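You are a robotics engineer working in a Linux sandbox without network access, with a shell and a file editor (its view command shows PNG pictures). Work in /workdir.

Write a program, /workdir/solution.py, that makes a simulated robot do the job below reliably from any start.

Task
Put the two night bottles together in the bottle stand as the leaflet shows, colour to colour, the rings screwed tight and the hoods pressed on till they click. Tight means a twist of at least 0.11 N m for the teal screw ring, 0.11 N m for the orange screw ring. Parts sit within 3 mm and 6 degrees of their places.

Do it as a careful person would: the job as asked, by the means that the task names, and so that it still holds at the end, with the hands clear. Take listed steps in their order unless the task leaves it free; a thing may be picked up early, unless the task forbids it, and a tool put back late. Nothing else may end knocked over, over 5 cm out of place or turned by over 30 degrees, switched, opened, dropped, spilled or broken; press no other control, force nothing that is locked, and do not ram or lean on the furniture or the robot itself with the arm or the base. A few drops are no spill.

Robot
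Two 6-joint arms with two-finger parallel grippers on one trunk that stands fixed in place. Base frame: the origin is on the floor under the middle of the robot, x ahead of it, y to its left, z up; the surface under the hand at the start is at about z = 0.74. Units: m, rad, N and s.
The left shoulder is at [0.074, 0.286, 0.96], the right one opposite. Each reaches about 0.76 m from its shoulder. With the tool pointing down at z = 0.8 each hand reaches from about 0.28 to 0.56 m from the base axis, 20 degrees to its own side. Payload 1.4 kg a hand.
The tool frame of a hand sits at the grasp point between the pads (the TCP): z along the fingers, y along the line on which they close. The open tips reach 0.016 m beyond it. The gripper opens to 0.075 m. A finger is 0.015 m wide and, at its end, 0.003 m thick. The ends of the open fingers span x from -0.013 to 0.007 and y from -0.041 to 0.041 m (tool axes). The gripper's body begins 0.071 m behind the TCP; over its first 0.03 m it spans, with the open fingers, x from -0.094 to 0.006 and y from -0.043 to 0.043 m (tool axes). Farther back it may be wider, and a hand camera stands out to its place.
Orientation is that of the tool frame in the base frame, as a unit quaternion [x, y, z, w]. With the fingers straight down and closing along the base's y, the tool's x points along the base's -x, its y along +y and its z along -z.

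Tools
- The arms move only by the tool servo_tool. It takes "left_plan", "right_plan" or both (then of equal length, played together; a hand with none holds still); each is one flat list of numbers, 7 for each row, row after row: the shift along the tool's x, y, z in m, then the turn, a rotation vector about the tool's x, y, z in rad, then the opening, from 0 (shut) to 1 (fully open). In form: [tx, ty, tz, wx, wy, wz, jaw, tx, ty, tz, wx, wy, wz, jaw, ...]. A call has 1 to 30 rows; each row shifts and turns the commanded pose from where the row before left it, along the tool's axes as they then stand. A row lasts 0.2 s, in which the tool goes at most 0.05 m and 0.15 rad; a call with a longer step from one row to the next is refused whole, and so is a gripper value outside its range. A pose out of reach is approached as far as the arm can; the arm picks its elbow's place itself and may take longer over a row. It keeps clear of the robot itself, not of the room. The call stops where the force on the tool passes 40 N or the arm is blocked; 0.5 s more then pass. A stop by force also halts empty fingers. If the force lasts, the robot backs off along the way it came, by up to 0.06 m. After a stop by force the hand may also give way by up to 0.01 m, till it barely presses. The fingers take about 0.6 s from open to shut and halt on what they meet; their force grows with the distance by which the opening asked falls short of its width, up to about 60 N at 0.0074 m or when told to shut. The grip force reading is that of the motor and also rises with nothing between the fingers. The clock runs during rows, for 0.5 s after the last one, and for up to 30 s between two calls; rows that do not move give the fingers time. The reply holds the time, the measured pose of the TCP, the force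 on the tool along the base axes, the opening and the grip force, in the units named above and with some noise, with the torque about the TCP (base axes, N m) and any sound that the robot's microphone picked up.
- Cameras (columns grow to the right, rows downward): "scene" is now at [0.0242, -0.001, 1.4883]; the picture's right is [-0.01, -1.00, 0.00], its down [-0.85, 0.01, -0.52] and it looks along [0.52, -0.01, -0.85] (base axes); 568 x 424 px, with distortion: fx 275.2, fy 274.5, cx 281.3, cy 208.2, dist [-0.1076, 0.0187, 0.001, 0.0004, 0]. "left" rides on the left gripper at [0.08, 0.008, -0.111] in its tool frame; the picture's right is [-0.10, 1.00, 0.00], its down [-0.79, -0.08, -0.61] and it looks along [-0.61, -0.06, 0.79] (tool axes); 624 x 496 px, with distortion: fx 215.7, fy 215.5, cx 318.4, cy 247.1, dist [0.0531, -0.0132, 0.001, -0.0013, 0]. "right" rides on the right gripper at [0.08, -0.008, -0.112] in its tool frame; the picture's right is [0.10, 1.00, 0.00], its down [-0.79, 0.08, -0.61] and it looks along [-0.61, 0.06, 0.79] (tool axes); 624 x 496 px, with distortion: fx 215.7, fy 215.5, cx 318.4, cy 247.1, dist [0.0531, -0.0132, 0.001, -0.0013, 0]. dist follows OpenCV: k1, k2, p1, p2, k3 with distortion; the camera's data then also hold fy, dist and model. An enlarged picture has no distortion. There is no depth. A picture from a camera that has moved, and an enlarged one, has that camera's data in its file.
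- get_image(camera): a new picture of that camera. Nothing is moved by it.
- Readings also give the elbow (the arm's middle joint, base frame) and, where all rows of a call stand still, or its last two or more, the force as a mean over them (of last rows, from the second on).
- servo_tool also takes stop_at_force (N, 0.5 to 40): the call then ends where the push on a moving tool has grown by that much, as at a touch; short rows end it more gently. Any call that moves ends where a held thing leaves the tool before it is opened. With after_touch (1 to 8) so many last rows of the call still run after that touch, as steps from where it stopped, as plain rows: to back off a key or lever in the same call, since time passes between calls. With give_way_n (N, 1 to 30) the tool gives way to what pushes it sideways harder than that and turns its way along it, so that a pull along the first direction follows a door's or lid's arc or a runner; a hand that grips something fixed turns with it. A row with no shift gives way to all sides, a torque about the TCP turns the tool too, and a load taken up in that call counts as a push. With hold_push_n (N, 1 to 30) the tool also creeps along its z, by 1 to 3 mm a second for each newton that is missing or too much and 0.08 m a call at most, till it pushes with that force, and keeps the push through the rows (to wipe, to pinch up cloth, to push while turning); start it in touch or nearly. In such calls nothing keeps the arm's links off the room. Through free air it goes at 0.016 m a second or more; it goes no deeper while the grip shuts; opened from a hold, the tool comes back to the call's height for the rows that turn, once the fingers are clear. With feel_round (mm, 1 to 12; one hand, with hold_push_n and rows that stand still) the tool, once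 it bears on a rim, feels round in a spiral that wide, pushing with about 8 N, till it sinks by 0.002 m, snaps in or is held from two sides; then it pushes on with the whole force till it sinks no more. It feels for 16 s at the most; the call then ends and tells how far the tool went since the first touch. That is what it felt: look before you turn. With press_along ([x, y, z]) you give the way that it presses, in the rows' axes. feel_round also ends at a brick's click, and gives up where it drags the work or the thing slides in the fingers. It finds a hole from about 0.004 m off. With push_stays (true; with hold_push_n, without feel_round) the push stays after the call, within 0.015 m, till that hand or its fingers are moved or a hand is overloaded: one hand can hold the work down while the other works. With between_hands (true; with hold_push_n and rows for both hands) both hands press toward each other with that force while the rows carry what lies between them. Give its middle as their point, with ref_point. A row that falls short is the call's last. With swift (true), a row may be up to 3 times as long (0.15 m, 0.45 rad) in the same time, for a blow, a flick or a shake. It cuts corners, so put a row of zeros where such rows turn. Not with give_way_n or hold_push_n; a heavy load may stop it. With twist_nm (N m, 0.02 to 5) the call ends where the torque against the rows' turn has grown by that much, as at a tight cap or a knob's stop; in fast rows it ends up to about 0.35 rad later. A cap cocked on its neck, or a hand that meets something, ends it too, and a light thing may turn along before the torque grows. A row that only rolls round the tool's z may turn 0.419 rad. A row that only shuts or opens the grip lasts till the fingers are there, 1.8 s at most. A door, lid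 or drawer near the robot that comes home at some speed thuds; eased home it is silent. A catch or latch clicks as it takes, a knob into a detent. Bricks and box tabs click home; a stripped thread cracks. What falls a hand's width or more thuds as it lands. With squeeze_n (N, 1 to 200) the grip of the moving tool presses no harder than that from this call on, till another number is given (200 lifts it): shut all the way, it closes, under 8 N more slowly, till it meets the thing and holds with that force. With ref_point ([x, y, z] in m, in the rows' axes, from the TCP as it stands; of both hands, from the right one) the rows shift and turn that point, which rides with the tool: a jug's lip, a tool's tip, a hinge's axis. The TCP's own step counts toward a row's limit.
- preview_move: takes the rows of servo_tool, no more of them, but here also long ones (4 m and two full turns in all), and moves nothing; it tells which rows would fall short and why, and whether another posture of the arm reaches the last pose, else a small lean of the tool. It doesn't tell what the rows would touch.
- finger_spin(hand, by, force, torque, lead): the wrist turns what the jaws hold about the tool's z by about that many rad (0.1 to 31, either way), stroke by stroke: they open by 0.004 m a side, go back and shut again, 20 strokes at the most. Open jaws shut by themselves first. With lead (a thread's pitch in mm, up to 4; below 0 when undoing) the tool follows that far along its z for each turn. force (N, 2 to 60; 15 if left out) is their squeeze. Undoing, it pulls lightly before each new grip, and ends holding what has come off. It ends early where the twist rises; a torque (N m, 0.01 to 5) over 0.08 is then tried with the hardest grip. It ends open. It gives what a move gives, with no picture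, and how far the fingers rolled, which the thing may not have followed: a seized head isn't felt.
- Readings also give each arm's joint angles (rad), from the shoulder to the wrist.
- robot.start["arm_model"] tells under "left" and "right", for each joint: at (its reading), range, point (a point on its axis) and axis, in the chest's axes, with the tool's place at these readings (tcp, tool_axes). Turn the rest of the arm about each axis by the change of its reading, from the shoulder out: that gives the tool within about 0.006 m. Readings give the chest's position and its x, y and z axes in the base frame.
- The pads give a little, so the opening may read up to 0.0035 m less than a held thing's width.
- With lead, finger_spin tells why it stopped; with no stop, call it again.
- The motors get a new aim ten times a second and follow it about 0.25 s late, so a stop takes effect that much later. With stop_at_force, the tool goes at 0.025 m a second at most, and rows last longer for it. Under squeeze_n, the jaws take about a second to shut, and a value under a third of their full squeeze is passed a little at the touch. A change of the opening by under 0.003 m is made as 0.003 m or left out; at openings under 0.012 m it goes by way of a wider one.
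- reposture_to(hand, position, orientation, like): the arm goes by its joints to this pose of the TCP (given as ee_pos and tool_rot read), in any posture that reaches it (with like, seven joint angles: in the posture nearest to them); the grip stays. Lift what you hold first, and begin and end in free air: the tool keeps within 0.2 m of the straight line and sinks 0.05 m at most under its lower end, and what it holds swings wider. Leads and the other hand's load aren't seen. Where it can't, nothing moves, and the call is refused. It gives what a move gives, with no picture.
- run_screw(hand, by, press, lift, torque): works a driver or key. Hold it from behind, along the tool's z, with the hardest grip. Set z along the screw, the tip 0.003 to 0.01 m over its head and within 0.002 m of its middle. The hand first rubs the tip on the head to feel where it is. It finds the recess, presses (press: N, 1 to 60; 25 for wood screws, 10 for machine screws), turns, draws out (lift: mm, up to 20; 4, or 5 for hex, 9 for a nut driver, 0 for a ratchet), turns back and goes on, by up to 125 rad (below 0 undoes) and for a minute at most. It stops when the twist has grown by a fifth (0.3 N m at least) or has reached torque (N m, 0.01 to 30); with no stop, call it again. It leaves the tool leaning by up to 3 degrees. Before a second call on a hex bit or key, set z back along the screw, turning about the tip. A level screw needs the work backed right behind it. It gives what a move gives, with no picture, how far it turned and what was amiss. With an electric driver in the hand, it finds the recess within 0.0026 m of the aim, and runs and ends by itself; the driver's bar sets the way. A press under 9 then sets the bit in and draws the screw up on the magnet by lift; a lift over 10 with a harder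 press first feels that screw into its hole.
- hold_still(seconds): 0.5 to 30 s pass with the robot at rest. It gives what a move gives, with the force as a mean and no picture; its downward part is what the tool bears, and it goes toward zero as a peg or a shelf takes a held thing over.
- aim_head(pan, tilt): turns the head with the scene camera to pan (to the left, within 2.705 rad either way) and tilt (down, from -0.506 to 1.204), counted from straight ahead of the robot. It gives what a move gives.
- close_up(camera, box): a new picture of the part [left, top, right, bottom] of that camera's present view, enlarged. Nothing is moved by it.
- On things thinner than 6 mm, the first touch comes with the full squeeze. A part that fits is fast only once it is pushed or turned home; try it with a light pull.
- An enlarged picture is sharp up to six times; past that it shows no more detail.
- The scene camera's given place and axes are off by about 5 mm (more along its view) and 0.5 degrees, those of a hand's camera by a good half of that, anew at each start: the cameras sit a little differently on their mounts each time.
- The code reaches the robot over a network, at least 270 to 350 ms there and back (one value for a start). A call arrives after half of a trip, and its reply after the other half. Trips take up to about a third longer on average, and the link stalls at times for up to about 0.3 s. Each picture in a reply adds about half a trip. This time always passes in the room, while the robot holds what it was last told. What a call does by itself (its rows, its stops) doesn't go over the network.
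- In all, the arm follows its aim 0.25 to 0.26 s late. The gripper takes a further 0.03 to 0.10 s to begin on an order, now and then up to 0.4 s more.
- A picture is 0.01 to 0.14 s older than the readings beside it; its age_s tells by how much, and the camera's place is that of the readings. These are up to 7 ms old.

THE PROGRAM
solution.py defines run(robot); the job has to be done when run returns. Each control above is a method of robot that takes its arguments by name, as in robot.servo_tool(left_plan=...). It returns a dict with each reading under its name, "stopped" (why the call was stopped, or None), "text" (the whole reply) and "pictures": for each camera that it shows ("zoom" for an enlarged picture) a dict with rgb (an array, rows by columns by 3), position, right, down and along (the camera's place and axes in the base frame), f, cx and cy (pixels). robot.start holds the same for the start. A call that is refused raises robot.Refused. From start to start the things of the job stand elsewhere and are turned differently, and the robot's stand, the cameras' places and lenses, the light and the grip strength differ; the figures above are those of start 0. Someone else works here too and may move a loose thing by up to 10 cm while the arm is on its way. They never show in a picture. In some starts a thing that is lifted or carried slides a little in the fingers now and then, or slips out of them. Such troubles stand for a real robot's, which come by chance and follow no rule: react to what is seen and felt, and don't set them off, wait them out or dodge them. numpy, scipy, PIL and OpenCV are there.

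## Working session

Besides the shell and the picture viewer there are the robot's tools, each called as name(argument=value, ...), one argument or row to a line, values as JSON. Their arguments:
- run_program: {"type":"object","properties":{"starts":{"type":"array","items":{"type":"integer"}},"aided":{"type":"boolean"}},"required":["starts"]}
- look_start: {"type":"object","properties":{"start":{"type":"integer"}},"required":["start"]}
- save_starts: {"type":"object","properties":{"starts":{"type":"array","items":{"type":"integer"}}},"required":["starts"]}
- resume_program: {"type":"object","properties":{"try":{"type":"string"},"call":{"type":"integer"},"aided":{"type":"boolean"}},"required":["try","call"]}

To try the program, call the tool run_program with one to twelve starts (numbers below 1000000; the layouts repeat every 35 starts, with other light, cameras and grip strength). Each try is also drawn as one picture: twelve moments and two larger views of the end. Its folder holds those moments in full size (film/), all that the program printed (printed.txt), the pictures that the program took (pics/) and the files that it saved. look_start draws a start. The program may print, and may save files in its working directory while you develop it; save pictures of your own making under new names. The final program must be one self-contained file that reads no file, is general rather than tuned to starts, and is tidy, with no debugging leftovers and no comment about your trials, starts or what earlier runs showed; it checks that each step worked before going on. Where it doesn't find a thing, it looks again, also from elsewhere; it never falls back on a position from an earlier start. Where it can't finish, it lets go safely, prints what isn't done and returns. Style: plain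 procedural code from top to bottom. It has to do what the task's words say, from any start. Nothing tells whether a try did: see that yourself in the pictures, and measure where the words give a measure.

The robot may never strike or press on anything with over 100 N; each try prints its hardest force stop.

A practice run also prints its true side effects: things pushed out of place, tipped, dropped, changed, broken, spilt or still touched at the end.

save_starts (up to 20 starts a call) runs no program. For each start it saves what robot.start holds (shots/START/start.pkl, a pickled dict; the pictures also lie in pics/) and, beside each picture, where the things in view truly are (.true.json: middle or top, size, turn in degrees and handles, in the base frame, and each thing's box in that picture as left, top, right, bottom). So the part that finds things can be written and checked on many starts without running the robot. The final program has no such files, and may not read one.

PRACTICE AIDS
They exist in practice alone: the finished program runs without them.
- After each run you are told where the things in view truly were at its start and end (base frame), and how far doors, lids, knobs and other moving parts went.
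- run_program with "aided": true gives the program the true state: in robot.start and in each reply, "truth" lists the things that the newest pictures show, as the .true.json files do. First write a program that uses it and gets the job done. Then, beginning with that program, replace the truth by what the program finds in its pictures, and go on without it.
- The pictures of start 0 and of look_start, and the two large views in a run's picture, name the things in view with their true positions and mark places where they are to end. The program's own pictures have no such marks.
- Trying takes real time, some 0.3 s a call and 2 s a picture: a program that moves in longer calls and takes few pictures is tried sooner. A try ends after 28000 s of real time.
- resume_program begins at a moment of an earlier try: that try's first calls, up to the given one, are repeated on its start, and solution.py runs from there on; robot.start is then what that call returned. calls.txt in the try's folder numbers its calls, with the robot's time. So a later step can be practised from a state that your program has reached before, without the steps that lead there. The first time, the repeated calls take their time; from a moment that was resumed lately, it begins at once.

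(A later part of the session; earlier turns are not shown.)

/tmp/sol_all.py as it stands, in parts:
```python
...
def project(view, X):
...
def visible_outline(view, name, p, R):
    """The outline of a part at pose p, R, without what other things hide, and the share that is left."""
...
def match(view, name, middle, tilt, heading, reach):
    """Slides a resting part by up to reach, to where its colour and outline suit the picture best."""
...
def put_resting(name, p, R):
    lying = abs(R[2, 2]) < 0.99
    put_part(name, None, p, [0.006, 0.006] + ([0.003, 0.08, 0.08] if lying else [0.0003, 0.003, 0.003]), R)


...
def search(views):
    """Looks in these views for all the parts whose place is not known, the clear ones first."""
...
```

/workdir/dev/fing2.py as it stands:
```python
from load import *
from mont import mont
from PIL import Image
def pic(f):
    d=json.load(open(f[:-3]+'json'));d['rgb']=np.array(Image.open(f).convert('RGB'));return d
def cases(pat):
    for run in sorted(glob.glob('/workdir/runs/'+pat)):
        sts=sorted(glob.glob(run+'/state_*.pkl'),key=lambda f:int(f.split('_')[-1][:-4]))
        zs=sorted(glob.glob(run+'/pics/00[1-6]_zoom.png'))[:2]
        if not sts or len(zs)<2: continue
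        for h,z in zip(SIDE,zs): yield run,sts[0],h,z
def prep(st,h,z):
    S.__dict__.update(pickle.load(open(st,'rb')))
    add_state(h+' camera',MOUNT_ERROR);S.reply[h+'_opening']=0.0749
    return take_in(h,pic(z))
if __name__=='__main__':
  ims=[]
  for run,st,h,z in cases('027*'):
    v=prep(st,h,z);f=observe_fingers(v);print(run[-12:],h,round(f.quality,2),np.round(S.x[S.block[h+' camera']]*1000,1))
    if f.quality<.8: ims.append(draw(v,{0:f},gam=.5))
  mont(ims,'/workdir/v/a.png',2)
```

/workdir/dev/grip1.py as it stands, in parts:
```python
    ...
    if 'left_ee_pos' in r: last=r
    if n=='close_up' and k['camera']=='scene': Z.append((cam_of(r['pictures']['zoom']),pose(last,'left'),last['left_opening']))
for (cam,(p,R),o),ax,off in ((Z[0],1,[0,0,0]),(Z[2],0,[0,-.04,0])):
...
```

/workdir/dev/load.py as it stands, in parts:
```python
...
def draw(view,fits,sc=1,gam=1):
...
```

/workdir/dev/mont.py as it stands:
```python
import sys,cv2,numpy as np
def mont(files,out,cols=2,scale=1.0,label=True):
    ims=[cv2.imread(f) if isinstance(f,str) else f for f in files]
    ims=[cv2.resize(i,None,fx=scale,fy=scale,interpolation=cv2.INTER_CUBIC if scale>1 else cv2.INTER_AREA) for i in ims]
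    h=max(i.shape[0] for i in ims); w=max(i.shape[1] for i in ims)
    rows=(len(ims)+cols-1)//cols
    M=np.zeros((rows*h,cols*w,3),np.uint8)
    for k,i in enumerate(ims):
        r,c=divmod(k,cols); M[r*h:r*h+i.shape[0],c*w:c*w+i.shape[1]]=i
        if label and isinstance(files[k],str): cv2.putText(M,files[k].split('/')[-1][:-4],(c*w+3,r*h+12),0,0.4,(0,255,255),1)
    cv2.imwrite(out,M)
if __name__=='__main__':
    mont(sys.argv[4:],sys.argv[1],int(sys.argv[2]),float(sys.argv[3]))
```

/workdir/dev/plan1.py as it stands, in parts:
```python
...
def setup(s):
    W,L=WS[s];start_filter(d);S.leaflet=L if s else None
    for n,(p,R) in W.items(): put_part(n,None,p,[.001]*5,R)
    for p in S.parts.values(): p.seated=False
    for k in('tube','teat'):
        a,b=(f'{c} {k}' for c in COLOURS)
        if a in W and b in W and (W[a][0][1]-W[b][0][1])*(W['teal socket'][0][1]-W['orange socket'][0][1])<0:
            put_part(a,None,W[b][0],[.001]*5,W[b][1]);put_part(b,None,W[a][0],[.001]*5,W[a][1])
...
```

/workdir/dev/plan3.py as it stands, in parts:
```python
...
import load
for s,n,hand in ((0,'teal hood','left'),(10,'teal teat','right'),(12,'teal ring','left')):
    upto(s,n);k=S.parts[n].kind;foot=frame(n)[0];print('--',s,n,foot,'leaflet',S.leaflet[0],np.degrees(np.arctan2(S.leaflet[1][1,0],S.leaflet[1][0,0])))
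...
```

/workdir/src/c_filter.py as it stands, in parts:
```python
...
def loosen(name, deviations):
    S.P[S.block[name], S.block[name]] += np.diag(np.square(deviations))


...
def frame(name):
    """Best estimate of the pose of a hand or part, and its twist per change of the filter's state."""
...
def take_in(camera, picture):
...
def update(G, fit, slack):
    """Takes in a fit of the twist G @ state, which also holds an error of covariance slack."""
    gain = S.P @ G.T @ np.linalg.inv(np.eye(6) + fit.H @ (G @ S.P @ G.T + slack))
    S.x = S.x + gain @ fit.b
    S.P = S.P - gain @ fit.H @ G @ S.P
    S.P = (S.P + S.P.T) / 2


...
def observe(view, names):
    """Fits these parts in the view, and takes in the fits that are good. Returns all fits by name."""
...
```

```bash
cd /workdir; python3 dev/mont.py v/a.png 3 0.7 runs/027_start7/o282.jpg runs/027_start7/o291.jpg runs/027_start7/o300.jpg runs/027_start7/o165.jpg runs/027_start7/o169.jpg runs/027_start7/o157.jpg; awk '/^#28[1-2] |^#290 |^#299 /{p=1} /^$/{if(p)print; p=0} p' runs/027_start7/texts.txt | grep  'left_ee\|left_joint\|^#\|left_tool' | cut -c1-200
```

```text
#281 servo_tool {'left_plan': (19, [-0.1016, 0.1481, 0.1075, -0.0278, 0.1804, 0.0063], 0.7146666666666667)}
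left_ee_pos: [0.5897, 0.321, 0.8767]
left_tool_rot: [0.066, 0.988, -0.002, 0.141]
left_joint angles: [-0.037, 1.11, 0.0, 0.531, 1.22, 1.538, -0.166]
#282 get_image {'camera': 'left'}
#290 servo_tool {'left_plan': (19, [-0.3036, -0.2053, 0.1798, 0.0603, -0.2002, -0.0109], 0.7146666666666667)}
left_ee_pos: [0.5919, 0.3187, 0.8671]
left_tool_rot: [-0.011, 0.99, -0.004, 0.14]
left_joint angles: [-0.038, 1.127, 0.0, 0.536, 1.197, 1.557, -0.012]
#299 servo_tool {'left_plan': (19, [-0.3042, -0.2055, 0.1786, 0.06, -0.2005, -0.0122], 0.7146666666666667)}
left_ee_pos: [0.5902, 0.3195, 0.8677]
left_tool_rot: [-0.013, 0.99, -0.002, 0.138]
left_joint angles: [-0.04, 1.117, 0.0, 0.555, 1.192, 1.559, -0.01]
```

View /workdir/v/a.png

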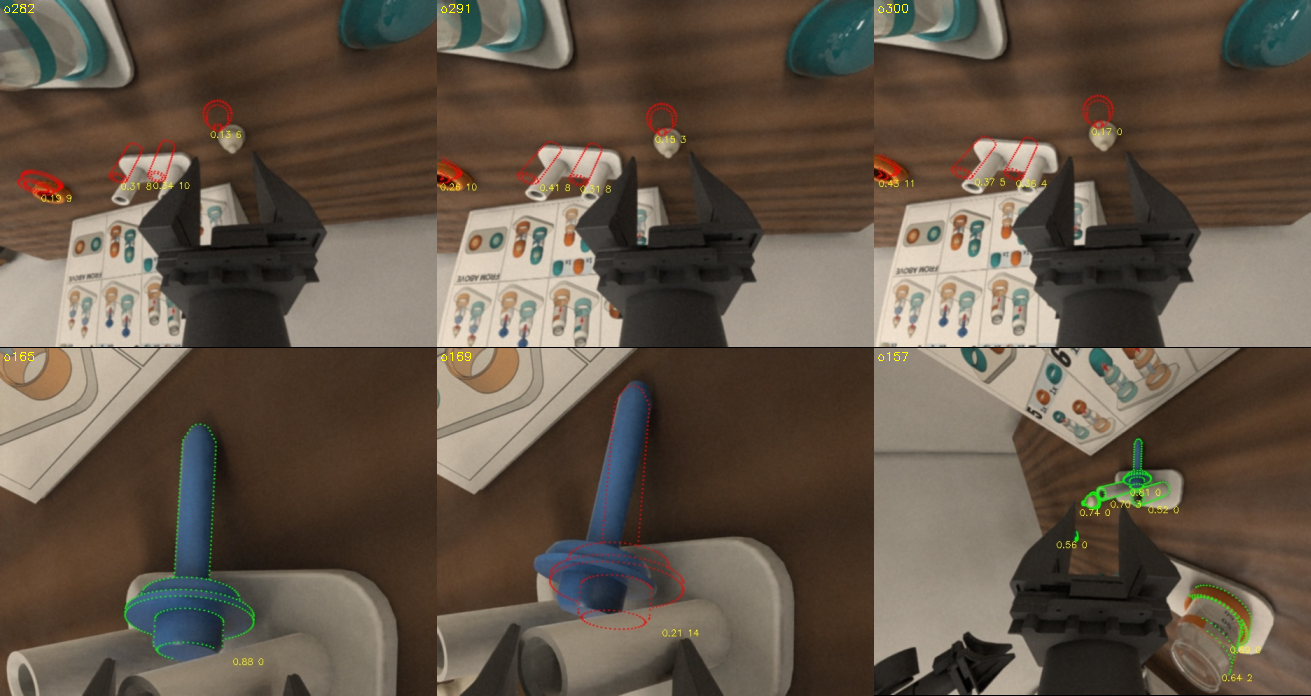

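```bash
cd /workdir/runs; ls 027_start7/pics | grep -E '^(27[5-9]|28[0-9]|29[0-9]|30[0-5])' | grep json | tr '\n' ' '; for f in 027_start7/pics/28[0-9]_left.json 027_start7/pics/29[0-9]_left.json 027_start7/pics/30[0-3]_left.json; do echo $f; cat $f | cut -c1-170; echo; done; awk '/^#28[1-4] |^#29[0-3] |^#(299|30[0-5]) /{p=1} /^$/{if(p)print; p=0} p' 027_start7/texts.txt | grep  'left_ee\|left_joint\|^#\|left_tool\|left_mean' | cut -c1-200
```

```text
277_left.json 284_zoom.json 287_zoom.json 302_left.json 304_right.json 305_zoom.json 027_start7/pics/28[0-9]_left.json

027_start7/pics/29[0-9]_left.json

027_start7/pics/302_left.json
{"position": [0.3162, 0.2153, 0.9826], "right": [0.2212, 0.975, 0.0225], "down": [0.4316, -0.1185, 0.8942], "along": [0.8745, -0.1882, -0.4471], "f": 215.7, "cx": 318.4, 

#281 servo_tool {'left_plan': (19, [-0.1016, 0.1481, 0.1075, -0.0278, 0.1804, 0.0063], 0.7146666666666667)}
left_ee_pos: [0.5897, 0.321, 0.8767]
left_tool_rot: [0.066, 0.988, -0.002, 0.141]
left_mean force: [-6.16, -0.47, -0.76]
left_joint angles: [-0.037, 1.11, 0.0, 0.531, 1.22, 1.538, -0.166]
#282 get_image {'camera': 'left'}
#283 servo_tool {'left_plan': (3, [0.0, 0.0, 0.0, 0.0, 0.0, 0.0], 0.7146666666666667)}
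left_ee_pos: [0.5899, 0.3209, 0.8779]
left_tool_rot: [0.067, 0.988, -0.002, 0.142]
left_mean force: [-8.35, -0.7, -1.41]
left_joint angles: [-0.037, 1.112, 0.0, 0.525, 1.222, 1.538, -0.166]
#284 servo_tool {'right_plan': (3, [0.0, 0.0, 0.0, 0.0, 0.0, 0.0], 1.0)}
left_ee_pos: [0.5899, 0.3209, 0.8778]
left_tool_rot: [0.067, 0.988, -0.002, 0.142]
left_mean force: [-8.87, -0.52, -1.72]
left_joint angles: [-0.037, 1.112, 0.0, 0.525, 1.222, 1.538, -0.166]
#290 servo_tool {'left_plan': (19, [-0.3036, -0.2053, 0.1798, 0.0603, -0.2002, -0.0109], 0.7146666666666667)}
left_ee_pos: [0.5919, 0.3187, 0.8671]
left_tool_rot: [-0.011, 0.99, -0.004, 0.14]
left_mean force: [-6.01, -0.39, -0.55]
left_joint angles: [-0.038, 1.127, 0.0, 0.536, 1.197, 1.557, -0.012]
#291 get_image {'camera': 'left'}
#292 servo_tool {'left_plan': (3, [0.0, 0.0, 0.0, 0.0, 0.0, 0.0], 0.7146666666666667)}
left_ee_pos: [0.5894, 0.3188, 0.8642]
left_tool_rot: [-0.012, 0.991, -0.004, 0.133]
left_mean force: [-1.36, -0.21, -1.56]
left_joint angles: [-0.038, 1.131, 0.0, 0.539, 1.204, 1.557, -0.012]
#293 servo_tool {'right_plan': (3, [0.0, 0.0, 0.0, 0.0, 0.0, 0.0], 1.0)}
left_ee_pos: [0.5895, 0.3189, 0.8644]
left_tool_rot: [-0.012, 0.991, -0.004, 0.133]
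left_mean force: [-1.26, -0.21, -1.38]
left_joint angles: [-0.038, 1.131, 0.0, 0.538, 1.204, 1.557, -0.012]
#299 servo_tool {'left_plan': (19, [-0.3042, -0.2055, 0.1786, 0.06, -0.2005, -0.0122], 0.7146666666666667)}
left_ee_pos: [0.5902, 0.3195, 0.8677]
left_tool_rot: [-0.013, 0.99, -0.002, 0.138]
left_mean force: [-6.88, -0.28, -0.3]
left_joint angles: [-0.04, 1.117, 0.0, 0.555, 1.192, 1.559, -0.01]
#300 get_image {'camera': 'left'}
#301 servo_tool {'left_plan': (7, [0.0049, -0.0008, 0.0114, -0.0069, 0.0039, -0.0034], 0.7146666666666667)}
left_ee_pos: [0.5867, 0.3184, 0.8546]
left_tool_rot: [-0.013, 0.991, -0.002, 0.13]
left_mean force: [5.09, 0.17, 0.89]
left_joint angles: [-0.037, 1.108, 0.0, 0.623, 1.152, 1.56, -0.009]
#302 servo_tool {'left_plan': (7, [0.0016, -0.0001, 0.0121, -0.0044, -0.0096, -0.0043], 0.7146666666666667)}
left_ee_pos: [0.5895, 0.3181, 0.8436]
left_tool_rot: [-0.016, 0.991, 0.0, 0.134]
left_mean force: [4.59, 0.16, 1.15]
left_joint angles: [-0.035, 1.108, 0.0, 0.667, 1.098, 1.566, -0.002]
#303 servo_tool {'left_plan': (7, [0.0035, 0.0002, 0.012, -0.0002, -0.0034, -0.0004], 0.7146666666666667)}
left_ee_pos: [0.5876, 0.3179, 0.8278]
left_tool_rot: [-0.016, 0.991, 0.001, 0.134]
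left_mean force: [9.59, 0.42, -0.59]
left_joint angles: [-0.035, 1.096, 0.0, 0.754, 1.025, 1.567, -0.002]
#304 servo_tool {'left_plan': (7, [0.0006, 0.0003, 0.0094, 0.0014, -0.0034, -0.0008], 0.7146666666666667)}
left_ee_pos: [0.5915, 0.3185, 0.8242]
left_tool_rot: [-0.017, 0.99, 0.001, 0.139]
left_mean force: [-8.72, -0.26, 0.08]
left_joint angles: [-0.035, 1.105, 0.0, 0.75, 1.007, 1.567, -0.002]
#305 servo_tool {'left_plan': (6, [0.0025, -0.0001, 0.0049, 0.0017, 0.0047, 0.0009], 0.7146666666666667)}
left_ee_pos: [0.5891, 0.3183, 0.8133]
left_tool_rot: [-0.017, 0.991, 0.0, 0.134]
left_mean force: [10.14, 0.44, -0.5]
left_joint angles: [-0.035, 1.112, 0.0, 0.782, 0.981, 1.567, -0.002]cat: '027_start7/pics/28[0-9]_left.json': No such file or directory
cat: '027_start7/pics/29[0-9]_left.json': No such file or directory
```

```bash
cd /workdir/runs; awk -F'[# ]' '($2>=300 && $2<=335)' 027_start7/log.txt | cut -c1-250;  awk -F'[# ]' '($2>=180 && $2<=274)' 027_start7/log.txt | grep -v 'appr\|unload\|jaws' | cut -c1-250
```

```text
#300  check left otea:0.17/0! osle:0.36/4! tsle:0.37/5! orin:0.43/11! missing []
#305   appr 0 True miss [1.5, 0.1, 5.3] rot 0.3 F [10.1, 0.4, -0.5] T [-0.03, 0.08, -0.07] o 0.0533/0.1
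#306  look True orange teat otea:0.66/0 x  [-0.3, 0.1] true [589, 321, 759] t0 est-true [1.6, 8.2, -0.1]
#309   appr 22.0 True miss [4.8, -0.1, 4.7] rot 1.2 F [8.7, 0.4, -0.8] T [0.06, 0.04, 0.03] o 0.0533/0.0
#310  look True orange teat otea:0.63/0 x  [-0.1, 0.1] true [589, 321, 759] t0 est-true [1.9, 8.4, -0.2]
#314   appr 8.0 True miss [-4.1, -0.5, -0.1] rot 0.8 F [-9.6, -0.5, 0.7] T [-0.01, -0.09, 0.04] o 0.0533/0.1
#315   appr 0 True miss [5.0, 0.5, 0.6] rot 1.2 F [10.0, 0.4, -1.6] T [0.0, 0.05, 0.03] o 0.0533/0.0
#316   rise F [-1.2, -0.3, -1.7] T [-0.02, -0.02, 0.04] o 0.0533/0.2
#320   appr 0 True miss [0.6, -0.0, 1.2] rot 0.1 F [9.6, 0.5, -1.6] T [-0.02, 0.04, -0.05] o 0.0533/0.0
#321   jaws 0 F [2.4, -0.1, -0.3] T [-0.04, 0.06, 0.0] o 0.0259/6.9
#322   rise F [-7.6, -0.1, -0.1] T [0.0, -0.05, -0.01] o 0.0259/6.8
#322 seat orange teat cost 0.2
#323  travel left [408.3, 94.7, 901.0] miss [-0.2, -0.1, -1.3] F [2.5, -1.4, 0.2] T [-0.02, 0.07, -0.04] o 0.0259/6.3
#324  check left ttea:0.59/2 otub:0.79/0 ttub:0.78/3 obot:0.80/0 tbot:0.64/0 osoc:0.67/2 tsoc:0.67/2 ohoo:0.70/1 tsle:0.60/0 osle:0.65/2 orin:0.68/1 missing []
#325  travel right [282.2, -126.4, 940.0] miss [-2.0, 0.2, 2.2] F [2.3, 0.9, 0.9] T [-0.08, -0.01, 0.0] o 0.0751/0.1
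#326  check right ohoo:0.70/1 otub:0.73/0 obot:0.87/1 osoc:0.80/0 orin:0.64/1 ttea:0.85/0 tbot:0.79/0 tsoc:0.81/0 osle:0.79/0 trin:0.93/0 thoo:0.70/2 missing []
#326  watch True
#328  look True orange teat osoc:0.93/9 obot:0.63/1 otub:0.79/3 otea:0.85/0 | obot:0.74/9 otub:0.60/0 otea:0.67/0 x [1.9, 0.1, 21.3] [0.1, -0.3] true [408, 94, 899] t0 est-true [1.7, 6.4, 0.0]
#330   appr 24.0 True miss [0.0, -0.7, 0.0] rot 0.2 F [-3.5, 2.9, -0.1] T [-0.03, 0.11, -0.05] o 0.0259/6.3
#332  look True orange teat osoc:0.93/3 obot:0.63/1 otub:0.74/1 otea:0.90/0 | obot:0.78/2 otub:0.62/2 otea:0.67/0 x [1.7, 0.1, 21.4] [0.1, -0.5] true [408, 89, 898] t0 est-true [1.9, 6.3, -0.3]
#180  travel right [580.4, 156.9, 887.6] miss [0.8, 0.4, 3.2] F [-6.2, -5.6, 1.0] T [-0.08, 0.05, -0.04] o 0.0437/0.1
#181  check right tsle:0.73/12 obot:0.42/6 otub:0.77/7 osle:0.78/12 osoc:0.87/10 tsoc:0.86/1 otea:0.74/0 thoo:0.69/2 missing []
#188  look True orange tube otub:0.85/0 x  [-2.6, 0.7] true [649, 176, 759] t67 est-true [2.3, 11.8, -1.0]
#191  look True orange tube otub:0.69/0 x  [-6.4, 0.6] true [657, 179, 759] t67 est-true [-1.5, 9.2, -1.3]
#204   rise F [3.1, 3.4, -2.7] T [-0.05, -0.03, 0.06] o 0.0211/12.5
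#204 seat orange tube cost 1.1
#206  travel right [404.9, 87.9, 954.5] miss [0.3, 2.1, -0.6] F [0.2, 0.1, 1.2] T [-0.09, 0.02, 0.0] o 0.0211/12.0
#207  check right obot:0.65/4 ttub:0.47/3 tbot:0.47/1 tsoc:0.17/0! tsle:0.40/10! osle:0.42/12! trin:0.70/13 otea:0.95/2 thoo:0.62/3 missing []
#208  travel left [279.4, 317.0, 940.0] miss [2.2, 0.8, 0.3] F [2.1, 2.0, 1.4] T [0.02, 0.11, 0.07] o 0.0751/0.1
#209  check left trin:0.68/0 ttub:0.81/0 tbot:0.83/1 tsoc:0.78/0 obot:0.89/0 otea:0.87/1 osoc:0.82/0 osle:0.42/9! tsle:0.43/0! ohoo:0.58/1 orin:0.64/0 missing []
#209  watch True
#211  look True orange tube osoc:0.91/4 obot:0.76/4 otub:0.95/4 | otub:0.24/0! x [70.3, -0.0, 64.7] [0.4, -2.5] true [406, 81, 904] t0 est-true [1.0, 7.1, -0.9]
#220  look True orange tube osoc:0.92/7 obot:0.68/8 otub:0.89/0 | osoc:0.95/11 obot:0.58/8 otub:0.67/1 x [61.8, 0.1, 61.3] [0.3, -1.6] true [408, 86, 847] t1 est-true [2.6, 6.2, -0.6]
#229  look True orange tube osoc:0.92/7 obot:0.63/6 otub:0.88/1 | osoc:0.87/2 obot:0.50/3 otub:0.50/0 x [61.7, 0.0, 61.1] [0.3, -1.6] true [409, 86, 826] t0 est-true [2.4, 6.2, -0.5]
#231   rise F [0.7, -0.2, -2.8] T [0.03, 0.0, 0.01] o 0.0349/0.0
#233  look True orange tube osoc:0.92/3 obot:0.69/5 otub:0.82/0 | osoc:0.88/3 obot:0.53/3 otub:0.69/0 x [1.0, -0.9, 32.7] [-0.2, -0.5] true [408, 86, 825] t0 est-true [3.3, 7.2, -0.3]
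#233 CHECKPOINT next teal teat t 453.8 cpu 34
#233 pick teal teat left teat lean 20 az 340 cost 0.8 open 53.6
#234  travel right [250.0, -500.0, 1000.0] miss [-2.8, -0.8, 2.8] F [-0.3, -0.6, -2.0] T [-0.02, 0.0, -0.03] o 0.0349/0.1
#235  travel left [475.0, -21.8, 875.3] miss [2.7, 3.3, -2.0] F [-5.7, 4.7, -1.0] T [-0.03, 0.01, -0.09] o 0.054/0.1
#236  check left ohoo:0.71/6 ttea:0.82/0 tsle:0.37/13! orin:0.65/1 osle:0.17/0! missing []
#242  look True teal teat ttea:0.67/0 x  [0.2, -0.2] true [475, -30, 759] t0 est-true [1.6, 6.5, 0.0]
#245  look True teal teat ttea:0.63/0 x  [0.1, -0.0] true [475, -30, 759] t0 est-true [1.4, 6.4, -0.0]
#251   rise F [3.4, -2.7, -2.3] T [-0.05, -0.02, -0.05] o 0.054/0.0
#257   rise F [0.6, -0.6, -2.0] T [-0.04, -0.07, 0.05] o 0.0256/7.8
#257 seat teal teat cost 0.3
#258  travel left [433.5, 203.1, 903.0] miss [1.2, 0.1, -1.9] F [-0.2, -0.2, 1.5] T [0.02, 0.02, 0.05] o 0.0256/7.3
#259  check left ttub:0.61/0 tbot:0.78/0 otub:0.75/1 obot:0.79/1 tsoc:0.71/1 osoc:0.73/0 osle:0.30/0! otea:0.87/0 thoo:0.50/3 ohoo:0.64/2 orin:0.72/0 missing []
#260  travel right [494.5, -122.1, 940.0] miss [-1.6, -0.0, 0.4] F [-5.6, -0.6, -1.2] T [-0.07, 0.01, -0.04] o 0.0751/0.1
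#261  check right ohoo:0.69/1 orin:0.70/0 otub:0.90/1 obot:0.72/0 osoc:0.79/1 tsle:0.35/0! ttub:0.78/0 tbot:0.85/1 tsoc:0.93/0 osle:0.29/0! otea:0.89/0 trin:0.53/0 thoo:0.64/4 missing []
#261  watch True
#263  look True teal teat tsoc:0.95/4 tbot:0.55/2 ttub:0.74/1 ttea:0.90/0 | tbot:0.64/1 ttub:0.49/2 ttea:0.65/0 x [5.9, 0.0, 20.6] [-0.1, -0.5] true [435, 197, 903] t0 est-true [0.4, 6.0, -0.3]
#266  look True teal teat tsoc:0.95/0 tbot:0.59/1 ttub:0.75/0 ttea:0.91/0 | tbot:0.72/1 ttub:0.56/5 ttea:0.69/0 x [5.6, 0.0, 20.8] [-0.1, -0.7] true [435, 197, 898] t0 est-true [0.4, 6.1, -0.7]
```

```bash
cd /workdir/runs; ls 027_start7/pics | grep json | wc -l; for f in 027_start7/pics/*_left.json; do echo $(basename $f) $(python3 -c "
import json;d=json.load(open('$f'));print(d['position'],d['along'],d.get('age_s'))"); done | head -60
```

```text
198
000_left.json [0.2353, 0.2489, 1.0969] [0.616, -0.0608, -0.7854] 0.016
015_left.json [0.3808, 0.3862, 0.9738] [0.7333, 0.068, -0.6766] 0.043
036_left.json [0.3383, 0.2248, 1.0225] [0.7572, -0.1814, -0.6274] 0.045
102_left.json [0.2623, 0.5075, 1.0203] [0.2713, -0.7939, -0.5443] 0.042
145_left.json [0.4832, 0.1325, 0.923] [0.8242, -0.5279, -0.2051] 0.043
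161_left.json [0.2987, 0.2215, 0.994] [0.9548, -0.2204, -0.1993] 0.029
248_left.json [0.2125, 0.4348, 0.99] [0.4654, -0.8335, -0.2976] 0.031
277_left.json [0.357, 0.007, 0.9585] [0.814, -0.3614, -0.4548] 0.029
302_left.json [0.3162, 0.2153, 0.9826] [0.8745, -0.1882, -0.4471] 0.045
327_left.json [0.484, 0.3418, 0.9625] [0.7892, -0.1581, -0.5936] 0.024
336_left.json [0.4832, 0.3251, 0.9507] [0.7955, -0.0484, -0.6041] 0.02
345_left.json [0.4833, 0.3251, 0.9534] [0.8037, -0.0454, -0.5933] 0.03
370_left.json [0.3155, 0.1401, 0.9972] [0.6683, -0.4472, -0.5944] 0.046
396_left.json [0.2617, 0.349, 0.9809] [0.6822, 0.0888, -0.7258] 0.03
415_left.json [0.3455, 0.2127, 1.0401] [0.6687, -0.1668, -0.7246] 0.027
447_left.json [0.3946, 0.0995, 1.008] [0.3566, 0.6645, -0.6567] 0.043
546_left.json [0.2099, 0.4338, 0.9921] [0.4596, -0.8323, -0.3101] 0.033
575_left.json [0.3296, 0.0071, 1.0122] [0.5691, 0.503, -0.6505] 0.038
639_left.json [0.3868, 0.4488, 0.972] [0.7707, 0.2288, -0.5947] 0.044
662_left.json [0.3265, 0.2179, 1.031] [0.7778, -0.1918, -0.5985] 0.022
709_left.json [0.3286, -0.026, 0.9712] [0.3879, -0.7135, -0.5834] 0.036
721_left.json [0.3167, -0.0359, 0.9706] [0.4781, -0.6551, -0.5851] 0.018
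732_left.json [0.3149, -0.0363, 0.9718] [0.4812, -0.6573, -0.5799] 0.033
745_left.json [0.3179, -0.0384, 0.968] [0.4824, -0.6596, -0.5764] 0.038
758_left.json [0.3149, -0.0385, 0.9264] [0.4434, -0.613, -0.6539] 0.036
775_left.json [0.3181, 0.1318, 0.9986] [0.6389, -0.4197, -0.6447] 0.019
```

```bash
cd /workdir/dev; cat > sing1.py <<'EOF'
from fing2 import *
S.__dict__.update(pickle.load(open('/workdir/runs/027_start7/state_293.pkl','rb')))
put_resting('orange teat',np.array([.5877,.3275,.74]),np.eye(3));S.P[S.block['orange teat'],S.block['orange teat']]*=.05
S.reply['left_opening']=.0533
v=take_in('left',pic('/workdir/runs/027_start7/pics/345_left.png'))
print(S.arms['left'].joints,S.arms['left'].read[0],frame('left')[0]);print(S.x[S.block['left']],S.x[S.block['left posture']])
print(np.sqrt(np.diag(S.P)[S.block['left']]))
ims=[]
N=['orange teat','teal sleeve','orange sleeve','orange ring','teal hood','teal socket']
def pred(): return {n:SimpleNamespace(uv=project(aim(v),visible_outline(aim(v),n,*frame(n)[:2])[0]),quality=0) for n in N if len(visible_outline(aim(v),n,*frame(n)[:2])[0])}
ims.append(draw(v,pred()))
loosen('left posture',[.015]*3+[.08]*3)
f=observe(v,N);print({n:(round(x.quality,2),round(x.surprise)) for n,x in f.items()},S.x[S.block['left posture']])
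ims.append(draw(v,pred()))
mont(ims,'/workdir/v/a.png',2)
EOF
python3 sing1.py
```

```text
[-0.0403  1.1183  0.5517  1.1941  1.5566 -0.0116] [0.5903 0.3195 0.8677] [0.5887 0.3286 0.8559]
[-0.0133  0.0147  0.0218  0.0433 -0.0107 -0.0452  0.0009  0.0097  0.0075 -0.0051  0.0035 -0.0008 -0.0044  0.0134  0.0005  0.0114 -0.0011  0.002 ] [ 0.  0.  0.  0.  0. -0.]
[0.0055 0.0078 0.008  0.0081 0.0064 0.019  0.0072 0.0096 0.0094 0.0018 0.0019 0.0021 0.0071 0.007  0.0182 0.0021 0.0023 0.0023]
{'orange teat': (np.float64(0.83), 4), 'teal sleeve': (np.float64(0.59), 0), 'orange sleeve': (np.float64(0.64), 3), 'orange ring': (np.float64(0.63), 1), 'teal hood': (np.float64(0.7), 4), 'teal socket': (np.float64(0.98), 2)} [-0.0255 -0.0063 -0.015  -0.0125  0.0645  0.0019]
```

View /workdir/v/a.png

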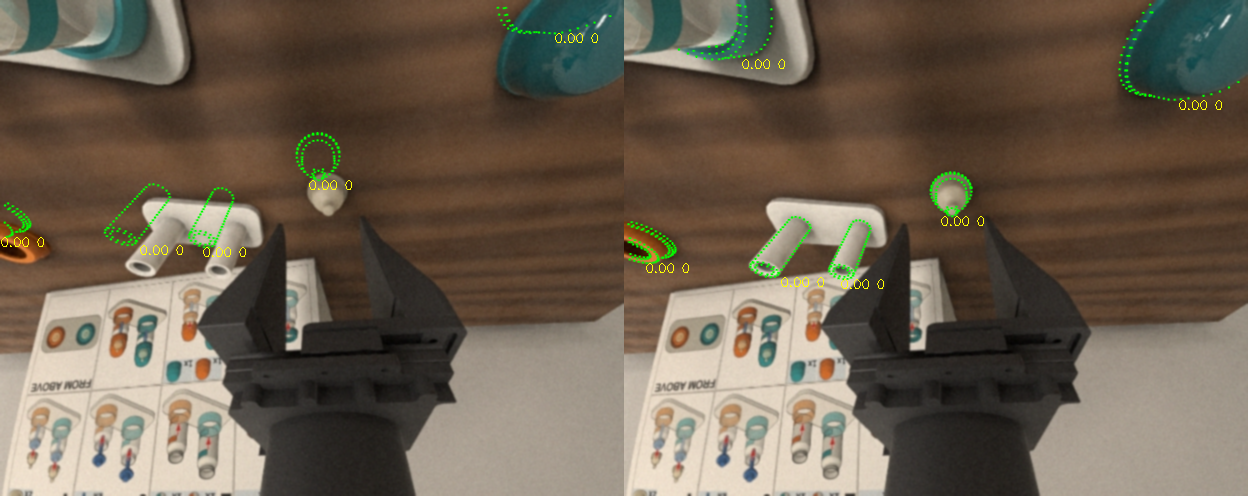

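```bash
cd /workdir/dev; cat > sing2.py <<'EOF'
import glob,re,numpy as np,sys
rows=[]
for run in sorted(glob.glob('/workdir/runs/02[4-9]_*')+glob.glob('/workdir/runs/0[3-9]*')):
    try: T=open(run+'/texts.txt').read().split('\n\n')
    except: continue
    J={};cur={}
    for t in T:
        m=re.match(r'#(\d+)',t.strip())
        if not m: continue
        for h in('left','right'):
            j=re.search(h+r'_joint angles: (\[.*\])',t)
            if j: cur[h]=eval(j.group(1))
        J[int(m.group(1))]=dict(cur)
    for l in open(run+'/log.txt'):
        m=re.match(r'#(\d+)  check (left|right) (.*) missing',l)
        if m:
            f=re.findall(r':([\d.]+)/(\d+)',m.group(3))
            if f: rows.append((J[int(m.group(1))][m.group(2)][3],np.mean([float(a) for a,b in f]),int(f[0][1]),run[-11:],m.group(1),m.group(2)))
rows.sort()
for r in rows[:45]: print('%.2f q %.2f s %d'%r[:3],*r[3:])
A=np.array([r[:3] for r in rows])
for a,b in((.5,.6),(.6,.7),(.7,.8),(.8,1),(1,1.4),(1.4,3)): m=(A[:,0]>=a)&(A[:,0]<b);print(a,b,m.sum(),A[m,1:].mean(0))
EOF
python3 sing2.py
```

```text
0.28 q 0.69 s 0 027_start19 72 right
0.30 q 0.76 s 0 /024_start3 138 left
0.43 q 0.79 s 13 /027_start7 685 left
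0.45 q 0.17 s 11 /027_start7 661 left
0.46 q 0.79 s 8 /027_start7 698 left
0.49 q 0.82 s 8 /027_start7 672 left
0.50 q 0.80 s 2 027_start12 293 left
0.52 q 0.66 s 1 027_start17 518 right
0.53 q 0.24 s 6 /027_start7 282 left
0.53 q 0.81 s 8 /027_start7 649 left
0.54 q 0.28 s 3 /027_start7 291 left
0.54 q 0.70 s 0 027_start22 339 left
0.54 q 0.65 s 3 /027_start5 78 right
0.55 q 0.83 s 0 027_start12 459 left
0.56 q 0.33 s 0 /027_start7 300 left
0.56 q 0.39 s 12 027_start26 680 left
0.57 q 0.70 s 2 027_start34 595 right
0.58 q 0.70 s 1 027_start34 160 right
0.61 q 0.69 s 1 027_start26 501 left
0.61 q 0.73 s 3 027_start12 77 right
0.61 q 0.74 s 2 027_start26 271 left
0.61 q 0.83 s 1 /027_start9 287 left
0.63 q 0.70 s 1 027_start11 83 right
0.63 q 0.76 s 0 027_start17 697 right
0.64 q 0.77 s 1 027_start34 80 right
0.65 q 0.72 s 0 /024_start4 254 left
0.65 q 0.74 s 4 /027_start7 77 right
0.66 q 0.72 s 1 /024_start4 11 left
0.67 q 0.74 s 4 027_start22 94 left
0.67 q 0.70 s 9 /027_start9 70 right
0.69 q 0.74 s 0 027_start26 75 right
0.69 q 0.74 s 0 027_start17 488 right
0.74 q 0.71 s 1 /026_start2 514 left
0.74 q 0.75 s 4 /027_start3 29 left
0.75 q 0.64 s 2 /027_start5 116 right
0.76 q 0.77 s 1 /024_start4 590 left
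0.77 q 0.81 s 3 /027_start3 11 left
0.77 q 0.66 s 1 /027_start3 296 left
0.78 q 0.47 s 3 027_start16 12 left
0.79 q 0.67 s 0 027_start22 752 right
0.80 q 0.67 s 2 /024_start1 66 right
0.81 q 0.69 s 0 027_start26 639 left
0.82 q 0.57 s 3 /027_start3 65 right
0.82 q 0.68 s 2 027_start17 344 left
0.82 q 0.73 s 1 027_start26 26 left
0.5 0.6 12 [0.59155471 3.16666667]
0.6 0.7 14 [0.73618793 1.92857143]
0.7 0.8 9 [0.68399495 1.88888889]
0.8 1 55 [0.70710199 1.25454545]
1 1.4 135 [0.70577637 1.12592593]
1.4 3 236 [0.72923121 1.01694915]
```

```bash
cd /workdir/runs; awk -F'[# ]' '($2>=258 && $2<=400)' 027_start9/log.txt | grep -v 'unload' | cut -c1-220
```

```text
#259   appr 9.0 True miss [0.3, -0.6, 0.1] rot 0.1 F [-0.6, -1.2, 2.1] T [-0.06, 0.05, -0.01] o 0.0212/12.8
#263   appr 0 True miss [1.0, -0.4, 0.1] rot 0.2 F [-0.6, -1.1, 2.1] T [-0.04, 0.07, 0.02] o 0.0212/12.9
#265  look True orange tube osoc:0.92/5 obot:0.61/6 otub:0.92/1 | osoc:0.70/8 obot:0.30/9! otub:0.56/0 x [69.3, -0.2, 48.3] [0.1, 0.3] true [443, 61, 826] t1 est-true [-5.4, -2.3, -1.4]
#266   jaws 35.4 F [0.2, 0.1, 1.9] T [-0.03, 0.09, 0.04] o 0.0353/0.1
#267   rise F [0.4, -0.2, -3.1] T [0.08, -0.05, 0.05] o 0.0353/0.0
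#269  look True orange tube osoc:0.92/2 obot:0.65/2 otub:0.85/0 | obot:0.52/0 otub:0.58/0 x [0.5, -0.6, 32.7] [-0.2, -0.1] true [443, 61, 825] t0 est-true [-6.6, -0.3, -0.2]
#269 CHECKPOINT next teal teat t 541.6 cpu 48
#269 pick teal teat right teat lean 10 az 40 cost 0.5 open 53.6
#270  travel left [250.0, 500.0, 1000.0] miss [-3.0, 1.6, 2.1] F [-2.9, -2.5, -2.1] T [0.01, -0.04, -0.02] o 0.0747/0.0
#271  travel right [323.5, -191.7, 874.9] miss [-2.3, -0.8, 1.6] F [3.4, 1.7, -0.4] T [-0.02, -0.03, -0.05] o 0.0533/0.0
#272  check right ttea:0.87/0 ttub:0.48/0 tbot:0.90/3 tsoc:0.82/0 orin:0.64/2 ohoo:0.50/2 thoo:0.76/0 trin:0.76/1 missing []
#277   appr 0 True miss [0.7, -0.7, 0.7] rot 0.2 F [-0.1, -0.8, 2.0] T [-0.02, 0.05, 0.04] o 0.0533/0.1
#278  look False teal teat ttea:0.07/0! x  [0.0, 0.0] true [386, -207, 759] t0 est-true [-60.7, 16.5, 0.2]
#278 PRINT the teal teat is not where it should be
#280 CHECKPOINT next teal teat t 569.6 cpu 51
#281  travel right [250.0, -500.0, 1000.0] miss [-3.0, -1.6, 2.0] F [1.0, -0.7, -1.4] T [0.02, -0.03, -0.05] o 0.0533/0.1
#285  check scene ttub:0.68/0 tbot:0.79/3 otub:0.71/2 tsoc:0.71/1 obot:0.78/1 thoo:0.52/4 osoc:0.71/0 trin:0.77/0 tsle:0.88/3 osle:0.85/1 otea:0.86/0 missing ['teal teat']
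#285  check scene ttub:0.67/0 tbot:0.81/3 otub:0.71/0 tsoc:0.71/1 obot:0.78/0 thoo:0.54/3 osoc:0.69/0 trin:0.75/0 tsle:0.87/2 orin:0.80/0 osle:0.89/2 ohoo:0.79/0 otea:0.84/0 missing ['teal teat']
#285  check scene tbot:0.90/3 tsoc:0.72/0 osoc:0.69/0 tsle:0.86/2 orin:0.76/0 ohoo:0.82/0 missing ['teal teat']
#285   found teal teat [378.9, -206.5, 759.0] tilt 0 true [386, -207, 759] t0 est-true [-7.1, 0.5, -0.0]
#285  search scene missing []
#285 pick orange teat left teat lean 10 az 0 cost 0.6 open 53.6
#286  travel left [560.6, 309.3, 874.9] miss [2.2, 1.6, -0.4] F [-8.7, -0.3, -1.2] T [0.01, 0.05, -0.09] o 0.054/0.0
#287  check left otea:0.86/1 osle:0.74/1 tsle:0.89/1 missing []
#294   appr 0 True miss [-1.6, -0.2, -0.6] rot 0.5 F [-5.0, -0.1, 0.8] T [-0.04, -0.05, 0.02] o 0.054/0.1
#295  look True orange teat otea:0.64/0 x  [0.4, 0.3] true [569, 315, 759] t0 est-true [-6.4, -6.2, -0.1]
#297   appr 22.0 True miss [2.5, -0.1, -0.8] rot 0.7 F [-0.8, -0.3, 2.0] T [-0.01, 0.06, 0.01] o 0.054/0.1
#298  look True orange teat otea:0.64/0 x  [0.3, 0.4] true [569, 315, 759] t0 est-true [-6.1, -6.1, -0.2]
#302   appr 8.0 True miss [1.4, -0.3, 4.0] rot 0.3 F [-0.1, 0.2, -0.0] T [-0.01, 0.02, -0.02] o 0.054/0.0
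#304   appr 0 True miss [-0.6, -1.0, 1.3] rot 0.3 F [2.2, -0.1, 1.1] T [0.0, 0.03, 0.02] o 0.054/0.1
#305   jaws 0 F [-3.4, -0.2, 0.7] T [0.01, -0.01, -0.02] o 0.0263/5.6
#306   rise F [-0.7, 0.2, -2.1] T [0.04, -0.04, -0.01] o 0.0263/6.1
#306 seat orange teat cost 0.3
#307  travel left [438.4, 59.2, 901.7] miss [2.2, 0.1, 4.3] F [4.6, -3.1, 0.1] T [0.03, 0.07, -0.04] o 0.0263/6.2
#308  check left ttub:0.55/0 otub:0.77/0 tbot:0.87/1 obot:0.80/1 tsoc:0.89/2 osoc:0.70/1 osle:0.83/2 tsle:0.92/0 orin:0.70/0 ttea:0.91/0 missing []
#309  travel right [303.2, -162.5, 940.0] miss [-1.0, 2.8, 0.3] F [3.0, 0.4, 1.2] T [-0.06, 0.02, 0.0] o 0.0751/0.1
#310  check right ttea:0.80/0 ttub:0.78/0 tbot:0.94/0 tsoc:0.79/0 ohoo:0.65/3 orin:0.64/0 otub:0.77/1 obot:0.89/1 osoc:0.83/0 tsle:0.74/0 osle:0.86/0 thoo:0.45/0 missing []
#310  watch True
#312  look True orange teat osoc:0.89/7 obot:0.60/0 otub:0.71/9 otea:0.87/2 | obot:0.69/2 otub:0.74/0 otea:0.59/1 x [2.3, -0.0, 18.3] [-0.1, 0.1] true [443, 62, 898] t0 est-true [-6.4, -1.3, -1.8]
#312   appr 24.0 True miss [-1.0, 0.3, 1.1] rot 0.9 F [4.1, -2.1, -0.2] T [0.01, 0.03, -0.05] o 0.0263/5.5
#314  look True orange teat osoc:0.88/3 obot:0.57/1 otub:0.70/2 otea:0.85/0 | obot:0.66/2 otub:0.65/1 otea:0.59/0 x [1.9, 0.0, 18.5] [-0.0, -0.5] true [443, 62, 898] t0 est-true [-6.2, -1.4, -1.6]
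#318   appr 13.0 True miss [-0.4, -0.4, 0.4] rot 0.2 F [3.7, -2.1, 0.7] T [0.06, 0.03, 0.01] o 0.0261/5.5
#322   appr 0 True miss [0.4, 0.5, 0.2] rot 0.4 F [1.8, -1.0, 1.3] T [0.04, 0.02, -0.05] o 0.0315/8.7
#324  look True orange teat osoc:0.92/4 obot:0.57/1 otub:0.84/0 otea:0.85/0 | osoc:0.84/0 obot:0.64/1 otub:0.97/4 otea:0.61/0 x [1.4, 0.0, 18.4] [0.0, -2.0] true [442, 63, 875] t2 est-true [-6.5, -2.0, -1.6]
#325   jaws 44.6 F [2.2, -1.4, 1.1] T [-0.01, 0.08, -0.03] o 0.0445/0.1
#326   rise F [0.7, -0.3, -2.0] T [-0.08, -0.04, -0.04] o 0.0445/0.1
#328  look True orange teat osoc:0.93/2 obot:0.54/1 otub:0.76/1 otea:0.71/0 | osoc:0.88/3 obot:0.69/0 otub:0.79/0 otea:0.66/1 x [-0.7, 0.5, 100.9] [0.4, 0.8] true [442, 63, 873] t0 est-true [-6.2, -2.7, -0.8]
#328 CHECKPOINT next teal teat t 658.0 cpu 60
#328 pick teal teat right teat lean 10 az 20 cost 0.4 open 53.6
#329  travel left [250.0, 500.0, 1000.0] miss [1.1, 3.1, -1.0] F [-2.1, -2.7, -2.2] T [0.02, 0.04, 0.03] o 0.0445/0.1
#330  travel right [377.9, -206.6, 874.9] miss [-2.2, -1.9, 1.4] F [-2.0, -0.7, 0.0] T [0.06, -0.05, 0.08] o 0.054/0.1
#331  check right ttea:0.87/0 ttub:0.59/0 tbot:0.88/0 otea:0.76/0 orin:0.67/0 tsoc:0.80/0 ohoo:0.56/0 obot:0.69/2 osoc:0.79/0 missing []
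#336   appr 0 True miss [0.3, 0.7, -0.8] rot 0.4 F [-0.0, 0.4, 1.9] T [0.0, 0.05, 0.03] o 0.054/0.0
#337  look True teal teat ttea:0.67/0 x  [0.1, 0.3] true [386, -207, 759] t0 est-true [-7.5, 0.3, -0.0]
#339   appr 22.0 True miss [0.0, 0.4, 0.2] rot 0.4 F [-0.4, -0.0, 2.0] T [-0.05, 0.03, -0.05] o 0.054/0.1
#340  look True teal teat ttea:0.73/0 x  [0.2, 0.4] true [386, -207, 759] t0 est-true [-7.6, 0.3, -0.0]
#343   appr 8.0 True miss [0.6, 0.2, 0.8] rot 0.3 F [-1.2, 0.3, 2.1] T [-0.06, 0.04, -0.02] o 0.054/0.1
#345   appr 0 True miss [-0.3, 0.7, 0.8] rot 0.3 F [-0.9, 0.2, 1.5] T [-0.07, 0.0, -0.03] o 0.054/0.1
#346   jaws 0 F [-0.7, 0.2, 1.4] T [-0.03, -0.01, 0.0] o 0.0254/6.1
#347   rise F [0.8, -0.3, -1.9] T [-0.04, 0.0, 0.01] o 0.0254/6.1
#347 seat teal teat cost 0.3
#348  travel right [325.3, 45.3, 901.8] miss [-1.7, -0.9, -2.2] F [-0.2, -0.6, 1.4] T [0.0, 0.03, 0.05] o 0.0254/6.3
#349  check right ttub:0.58/0 tbot:0.69/7 otea:0.57/1 otub:0.67/0 tsoc:0.54/5 obot:0.47/3 osoc:0.30/0! thoo:0.69/6 orin:0.36/1! tsle:0.62/7 osle:0.70/2 trin:0.71/7 missing []
#350  travel left [269.4, 369.4, 940.0] miss [0.6, 0.5, 0.3] F [2.2, 1.4, 0.8] T [0.04, 0.1, 0.06] o 0.0745/0.1
#351  check left trin:0.80/0 thoo:0.71/2 ttub:0.81/0 tbot:0.86/3 obot:0.82/0 tsoc:0.80/1 osoc:0.69/0 osle:1.00/0 missing []
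#351  watch True
#353  look True teal teat tsoc:0.94/1 tbot:0.60/1 ttub:0.42/2! | tbot:0.55/2 ttub:0.39/5! ttea:0.59/0 x [3.5, -0.0, 20.7] [-0.0, 1.1] true [332, 44, 902] t0 est-true [-5.2, 0.4, 5.2]
#354   appr 24.0 True miss [1.5, 2.0, 4.6] rot 1.2 F [4.4, 4.9, -0.0] T [0.03, 0.02, 0.04] o 0.0254/6.2
#356  look True teal teat tsoc:0.95/1 tbot:0.58/1 ttub:0.49/0 | tbot:0.74/14 ttub:0.63/4 ttea:0.56/0 x [3.6, -0.0, 20.7] [-0.1, 1.4] true [330, 42, 888] t1 est-true [-6.1, -1.8, 2.0]
#359   appr 13.0 True miss [-0.2, -0.2, 0.2] rot 0.4 F [1.1, 0.2, 2.4] T [-0.06, 0.05, 0.05] o 0.0254/5.9
#363   appr 0 False miss [0.3, -1.1, -0.9] rot 0.4 F [1.8, 1.5, 8.7] T [-0.06, 0.07, 0.03] o 0.0308/5.3
#365  look True teal teat tsoc:0.95/2 tbot:0.59/2 ttub:0.76/0 ttea:0.78/0 | tbot:0.76/2 ttub:0.65/2 ttea:0.58/3 x [5.8, -0.0, 27.3] [0.0, 2.1] true [333, 50, 875] t10 est-true [-6.2, -2.6, -9.2]
#368   jaws 44.6 F [0.6, 0.5, 1.0] T [0.02, -0.02, 0.04] o 0.0448/0.1
#369   rise F [0.3, 0.1, -2.2] T [0.03, -0.01, -0.02] o 0.0448/0.0
#371  look True teal teat tsoc:0.94/1 tbot:0.57/1 ttub:0.69/2 ttea:0.95/0 | tsoc:0.89/4 tbot:0.68/2 ttub:0.50/0 ttea:0.53/0 x [0.1, -0.3, 103.2] [-7.6, 5.2] true [333, 50, 875] t10 est-true [-5.1, -1.2, -0.5]
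#371 PRINT the teal teat sits askew
#373 CHECKPOINT next teal teat t 750.6 cpu 68
#374  travel left [250.0, 500.0, 1000.0] miss [-4.7, 1.9, -0.3] F [-2.9, -2.7, -2.6] T [-0.03, -0.08, -0.05] o 0.0745/0.1
#375  travel right [250.0, -500.0, 1000.0] miss [1.4, -1.2, 3.8] F [-2.3, 2.6, -2.0] T [-0.01, 0.04, -0.02] o 0.0448/0.0
#379  check scene ttea:0.85/1 otea:0.85/1 tbot:0.83/0 otub:0.90/2 tsoc:0.68/1 thoo:0.57/3 obot:0.80/0 osoc:0.72/0 trin:0.73/0 tsle:0.80/2 osle:0.92/2 missing []
#379  check scene ttea:0.85/0 ttub:0.82/0 otea:0.80/0 tbot:0.86/0 otub:0.83/2 tsoc:0.72/0 thoo:0.58/4 obot:0.78/0 osoc:0.66/0 trin:0.76/0 tsle:0.87/2 orin:0.81/0 osle:0.89/2 ohoo:0.82/0 missing []
#379  check scene tbot:0.90/0 tsoc:0.70/2 osoc:0.69/0 tsle:0.84/2 orin:0.75/0 ohoo:0.82/0 missing []
#379  search scene missing []
#379 pick teal teat left teat lean 10 az 10 cost 0.6 open 53.6
#380  travel left [326.4, 54.3, 927.2] miss [-0.7, -1.3, -0.2] F [-1.6, 1.0, 0.5] T [0.06, -0.03, -0.05] o 0.0526/0.1
#381  check left ttea:0.79/0 tbot:0.86/0 otea:0.70/0 otub:0.72/1 tsoc:0.63/0 obot:0.75/1 thoo:0.72/0 osoc:0.66/1 trin:0.68/4 osle:0.88/0 tsle:0.76/0 orin:0.78/0 ohoo:0.77/4 missing []
#382   appr 0 True miss [-1.1, -0.8, -0.4] rot 0.5 F [0.1, 0.6, 1.6] T [0.08, 0.01, -0.05] o 0.0526/0.1
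#383  look True teal teat ttea:0.64/0 x [-0.2, -0.8, 103.4] [-6.7, 4.7] true [333, 50, 875] t10 est-true [-5.5, -1.7, -0.2]
#385   appr 22.0 True miss [0.3, 0.3, 0.6] rot 0.4 F [-0.0, 0.3, 2.1] T [0.04, 0.05, -0.05] o 0.0526/0.0
#386  look True teal teat ttea:0.62/0 x [-0.4, -0.8, 103.5] [-6.8, 5.0] true [333, 50, 875] t10 est-true [-5.6, -1.7, -0.1]
#388   appr 8.0 True miss [0.7, 0.0, -0.6] rot 0.3 F [0.0, 0.5, 1.8] T [0.05, 0.08, -0.04] o 0.0526/0.1
#392   appr 0 True miss [-0.1, 0.6, 0.6] rot 0.1 F [0.8, -0.5, 1.0] T [0.01, 0.09, 0.05] o 0.0526/0.0
#393   jaws 0 F [-0.2, 0.1, 0.7] T [-0.01, -0.01, 0.08] o 0.0311/10.9
#394   rise F [-0.1, -0.1, -2.5] T [-0.06, -0.01, 0.05] o 0.0315/6.4
#394 seat teal teat cost 0.2
#395  travel left [325.1, 46.8, 900.9] miss [-0.0, 1.3, -0.6] F [0.2, -0.4, 1.5] T [0.01, 0.05, 0.04] o 0.0315/6.6
#396  check left ttub:0.49/0 tbot:0.63/5 otea:0.70/3 otub:0.76/1 tsoc:0.70/13 obot:0.88/3 osoc:0.72/0 osle:0.78/2 orin:0.65/1 ohoo:0.49/0 missing []
#397  travel right [270.4, -279.2, 940.0] miss [1.3, 1.4, 2.4] F [2.2, -1.6, 1.1] T [-0.06, 0.07, -0.02] o 0.0749/0.0
#398  check right ohoo:0.82/1 orin:0.63/3 ttub:0.73/0 tbot:0.95/1 tsoc:0.77/0 otea:0.76/0 obot:0.81/1 osoc:0.86/0 tsle:0.70/1 osle:0.94/2 thoo:0.61/1 missing []
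#398  watch True
#400  look True teal teat tsoc:0.83/4 tbot:0.76/3 ttub:0.77/7 ttea:0.77/1 | tbot:0.52/2 ttub:0.51/1 ttea:0.68/5 x [4.6, -0.0, 21.0] [0.1, 5.0] true [331, 48, 899] t2 est-true [-4.4, -2.2, 1.3]
```

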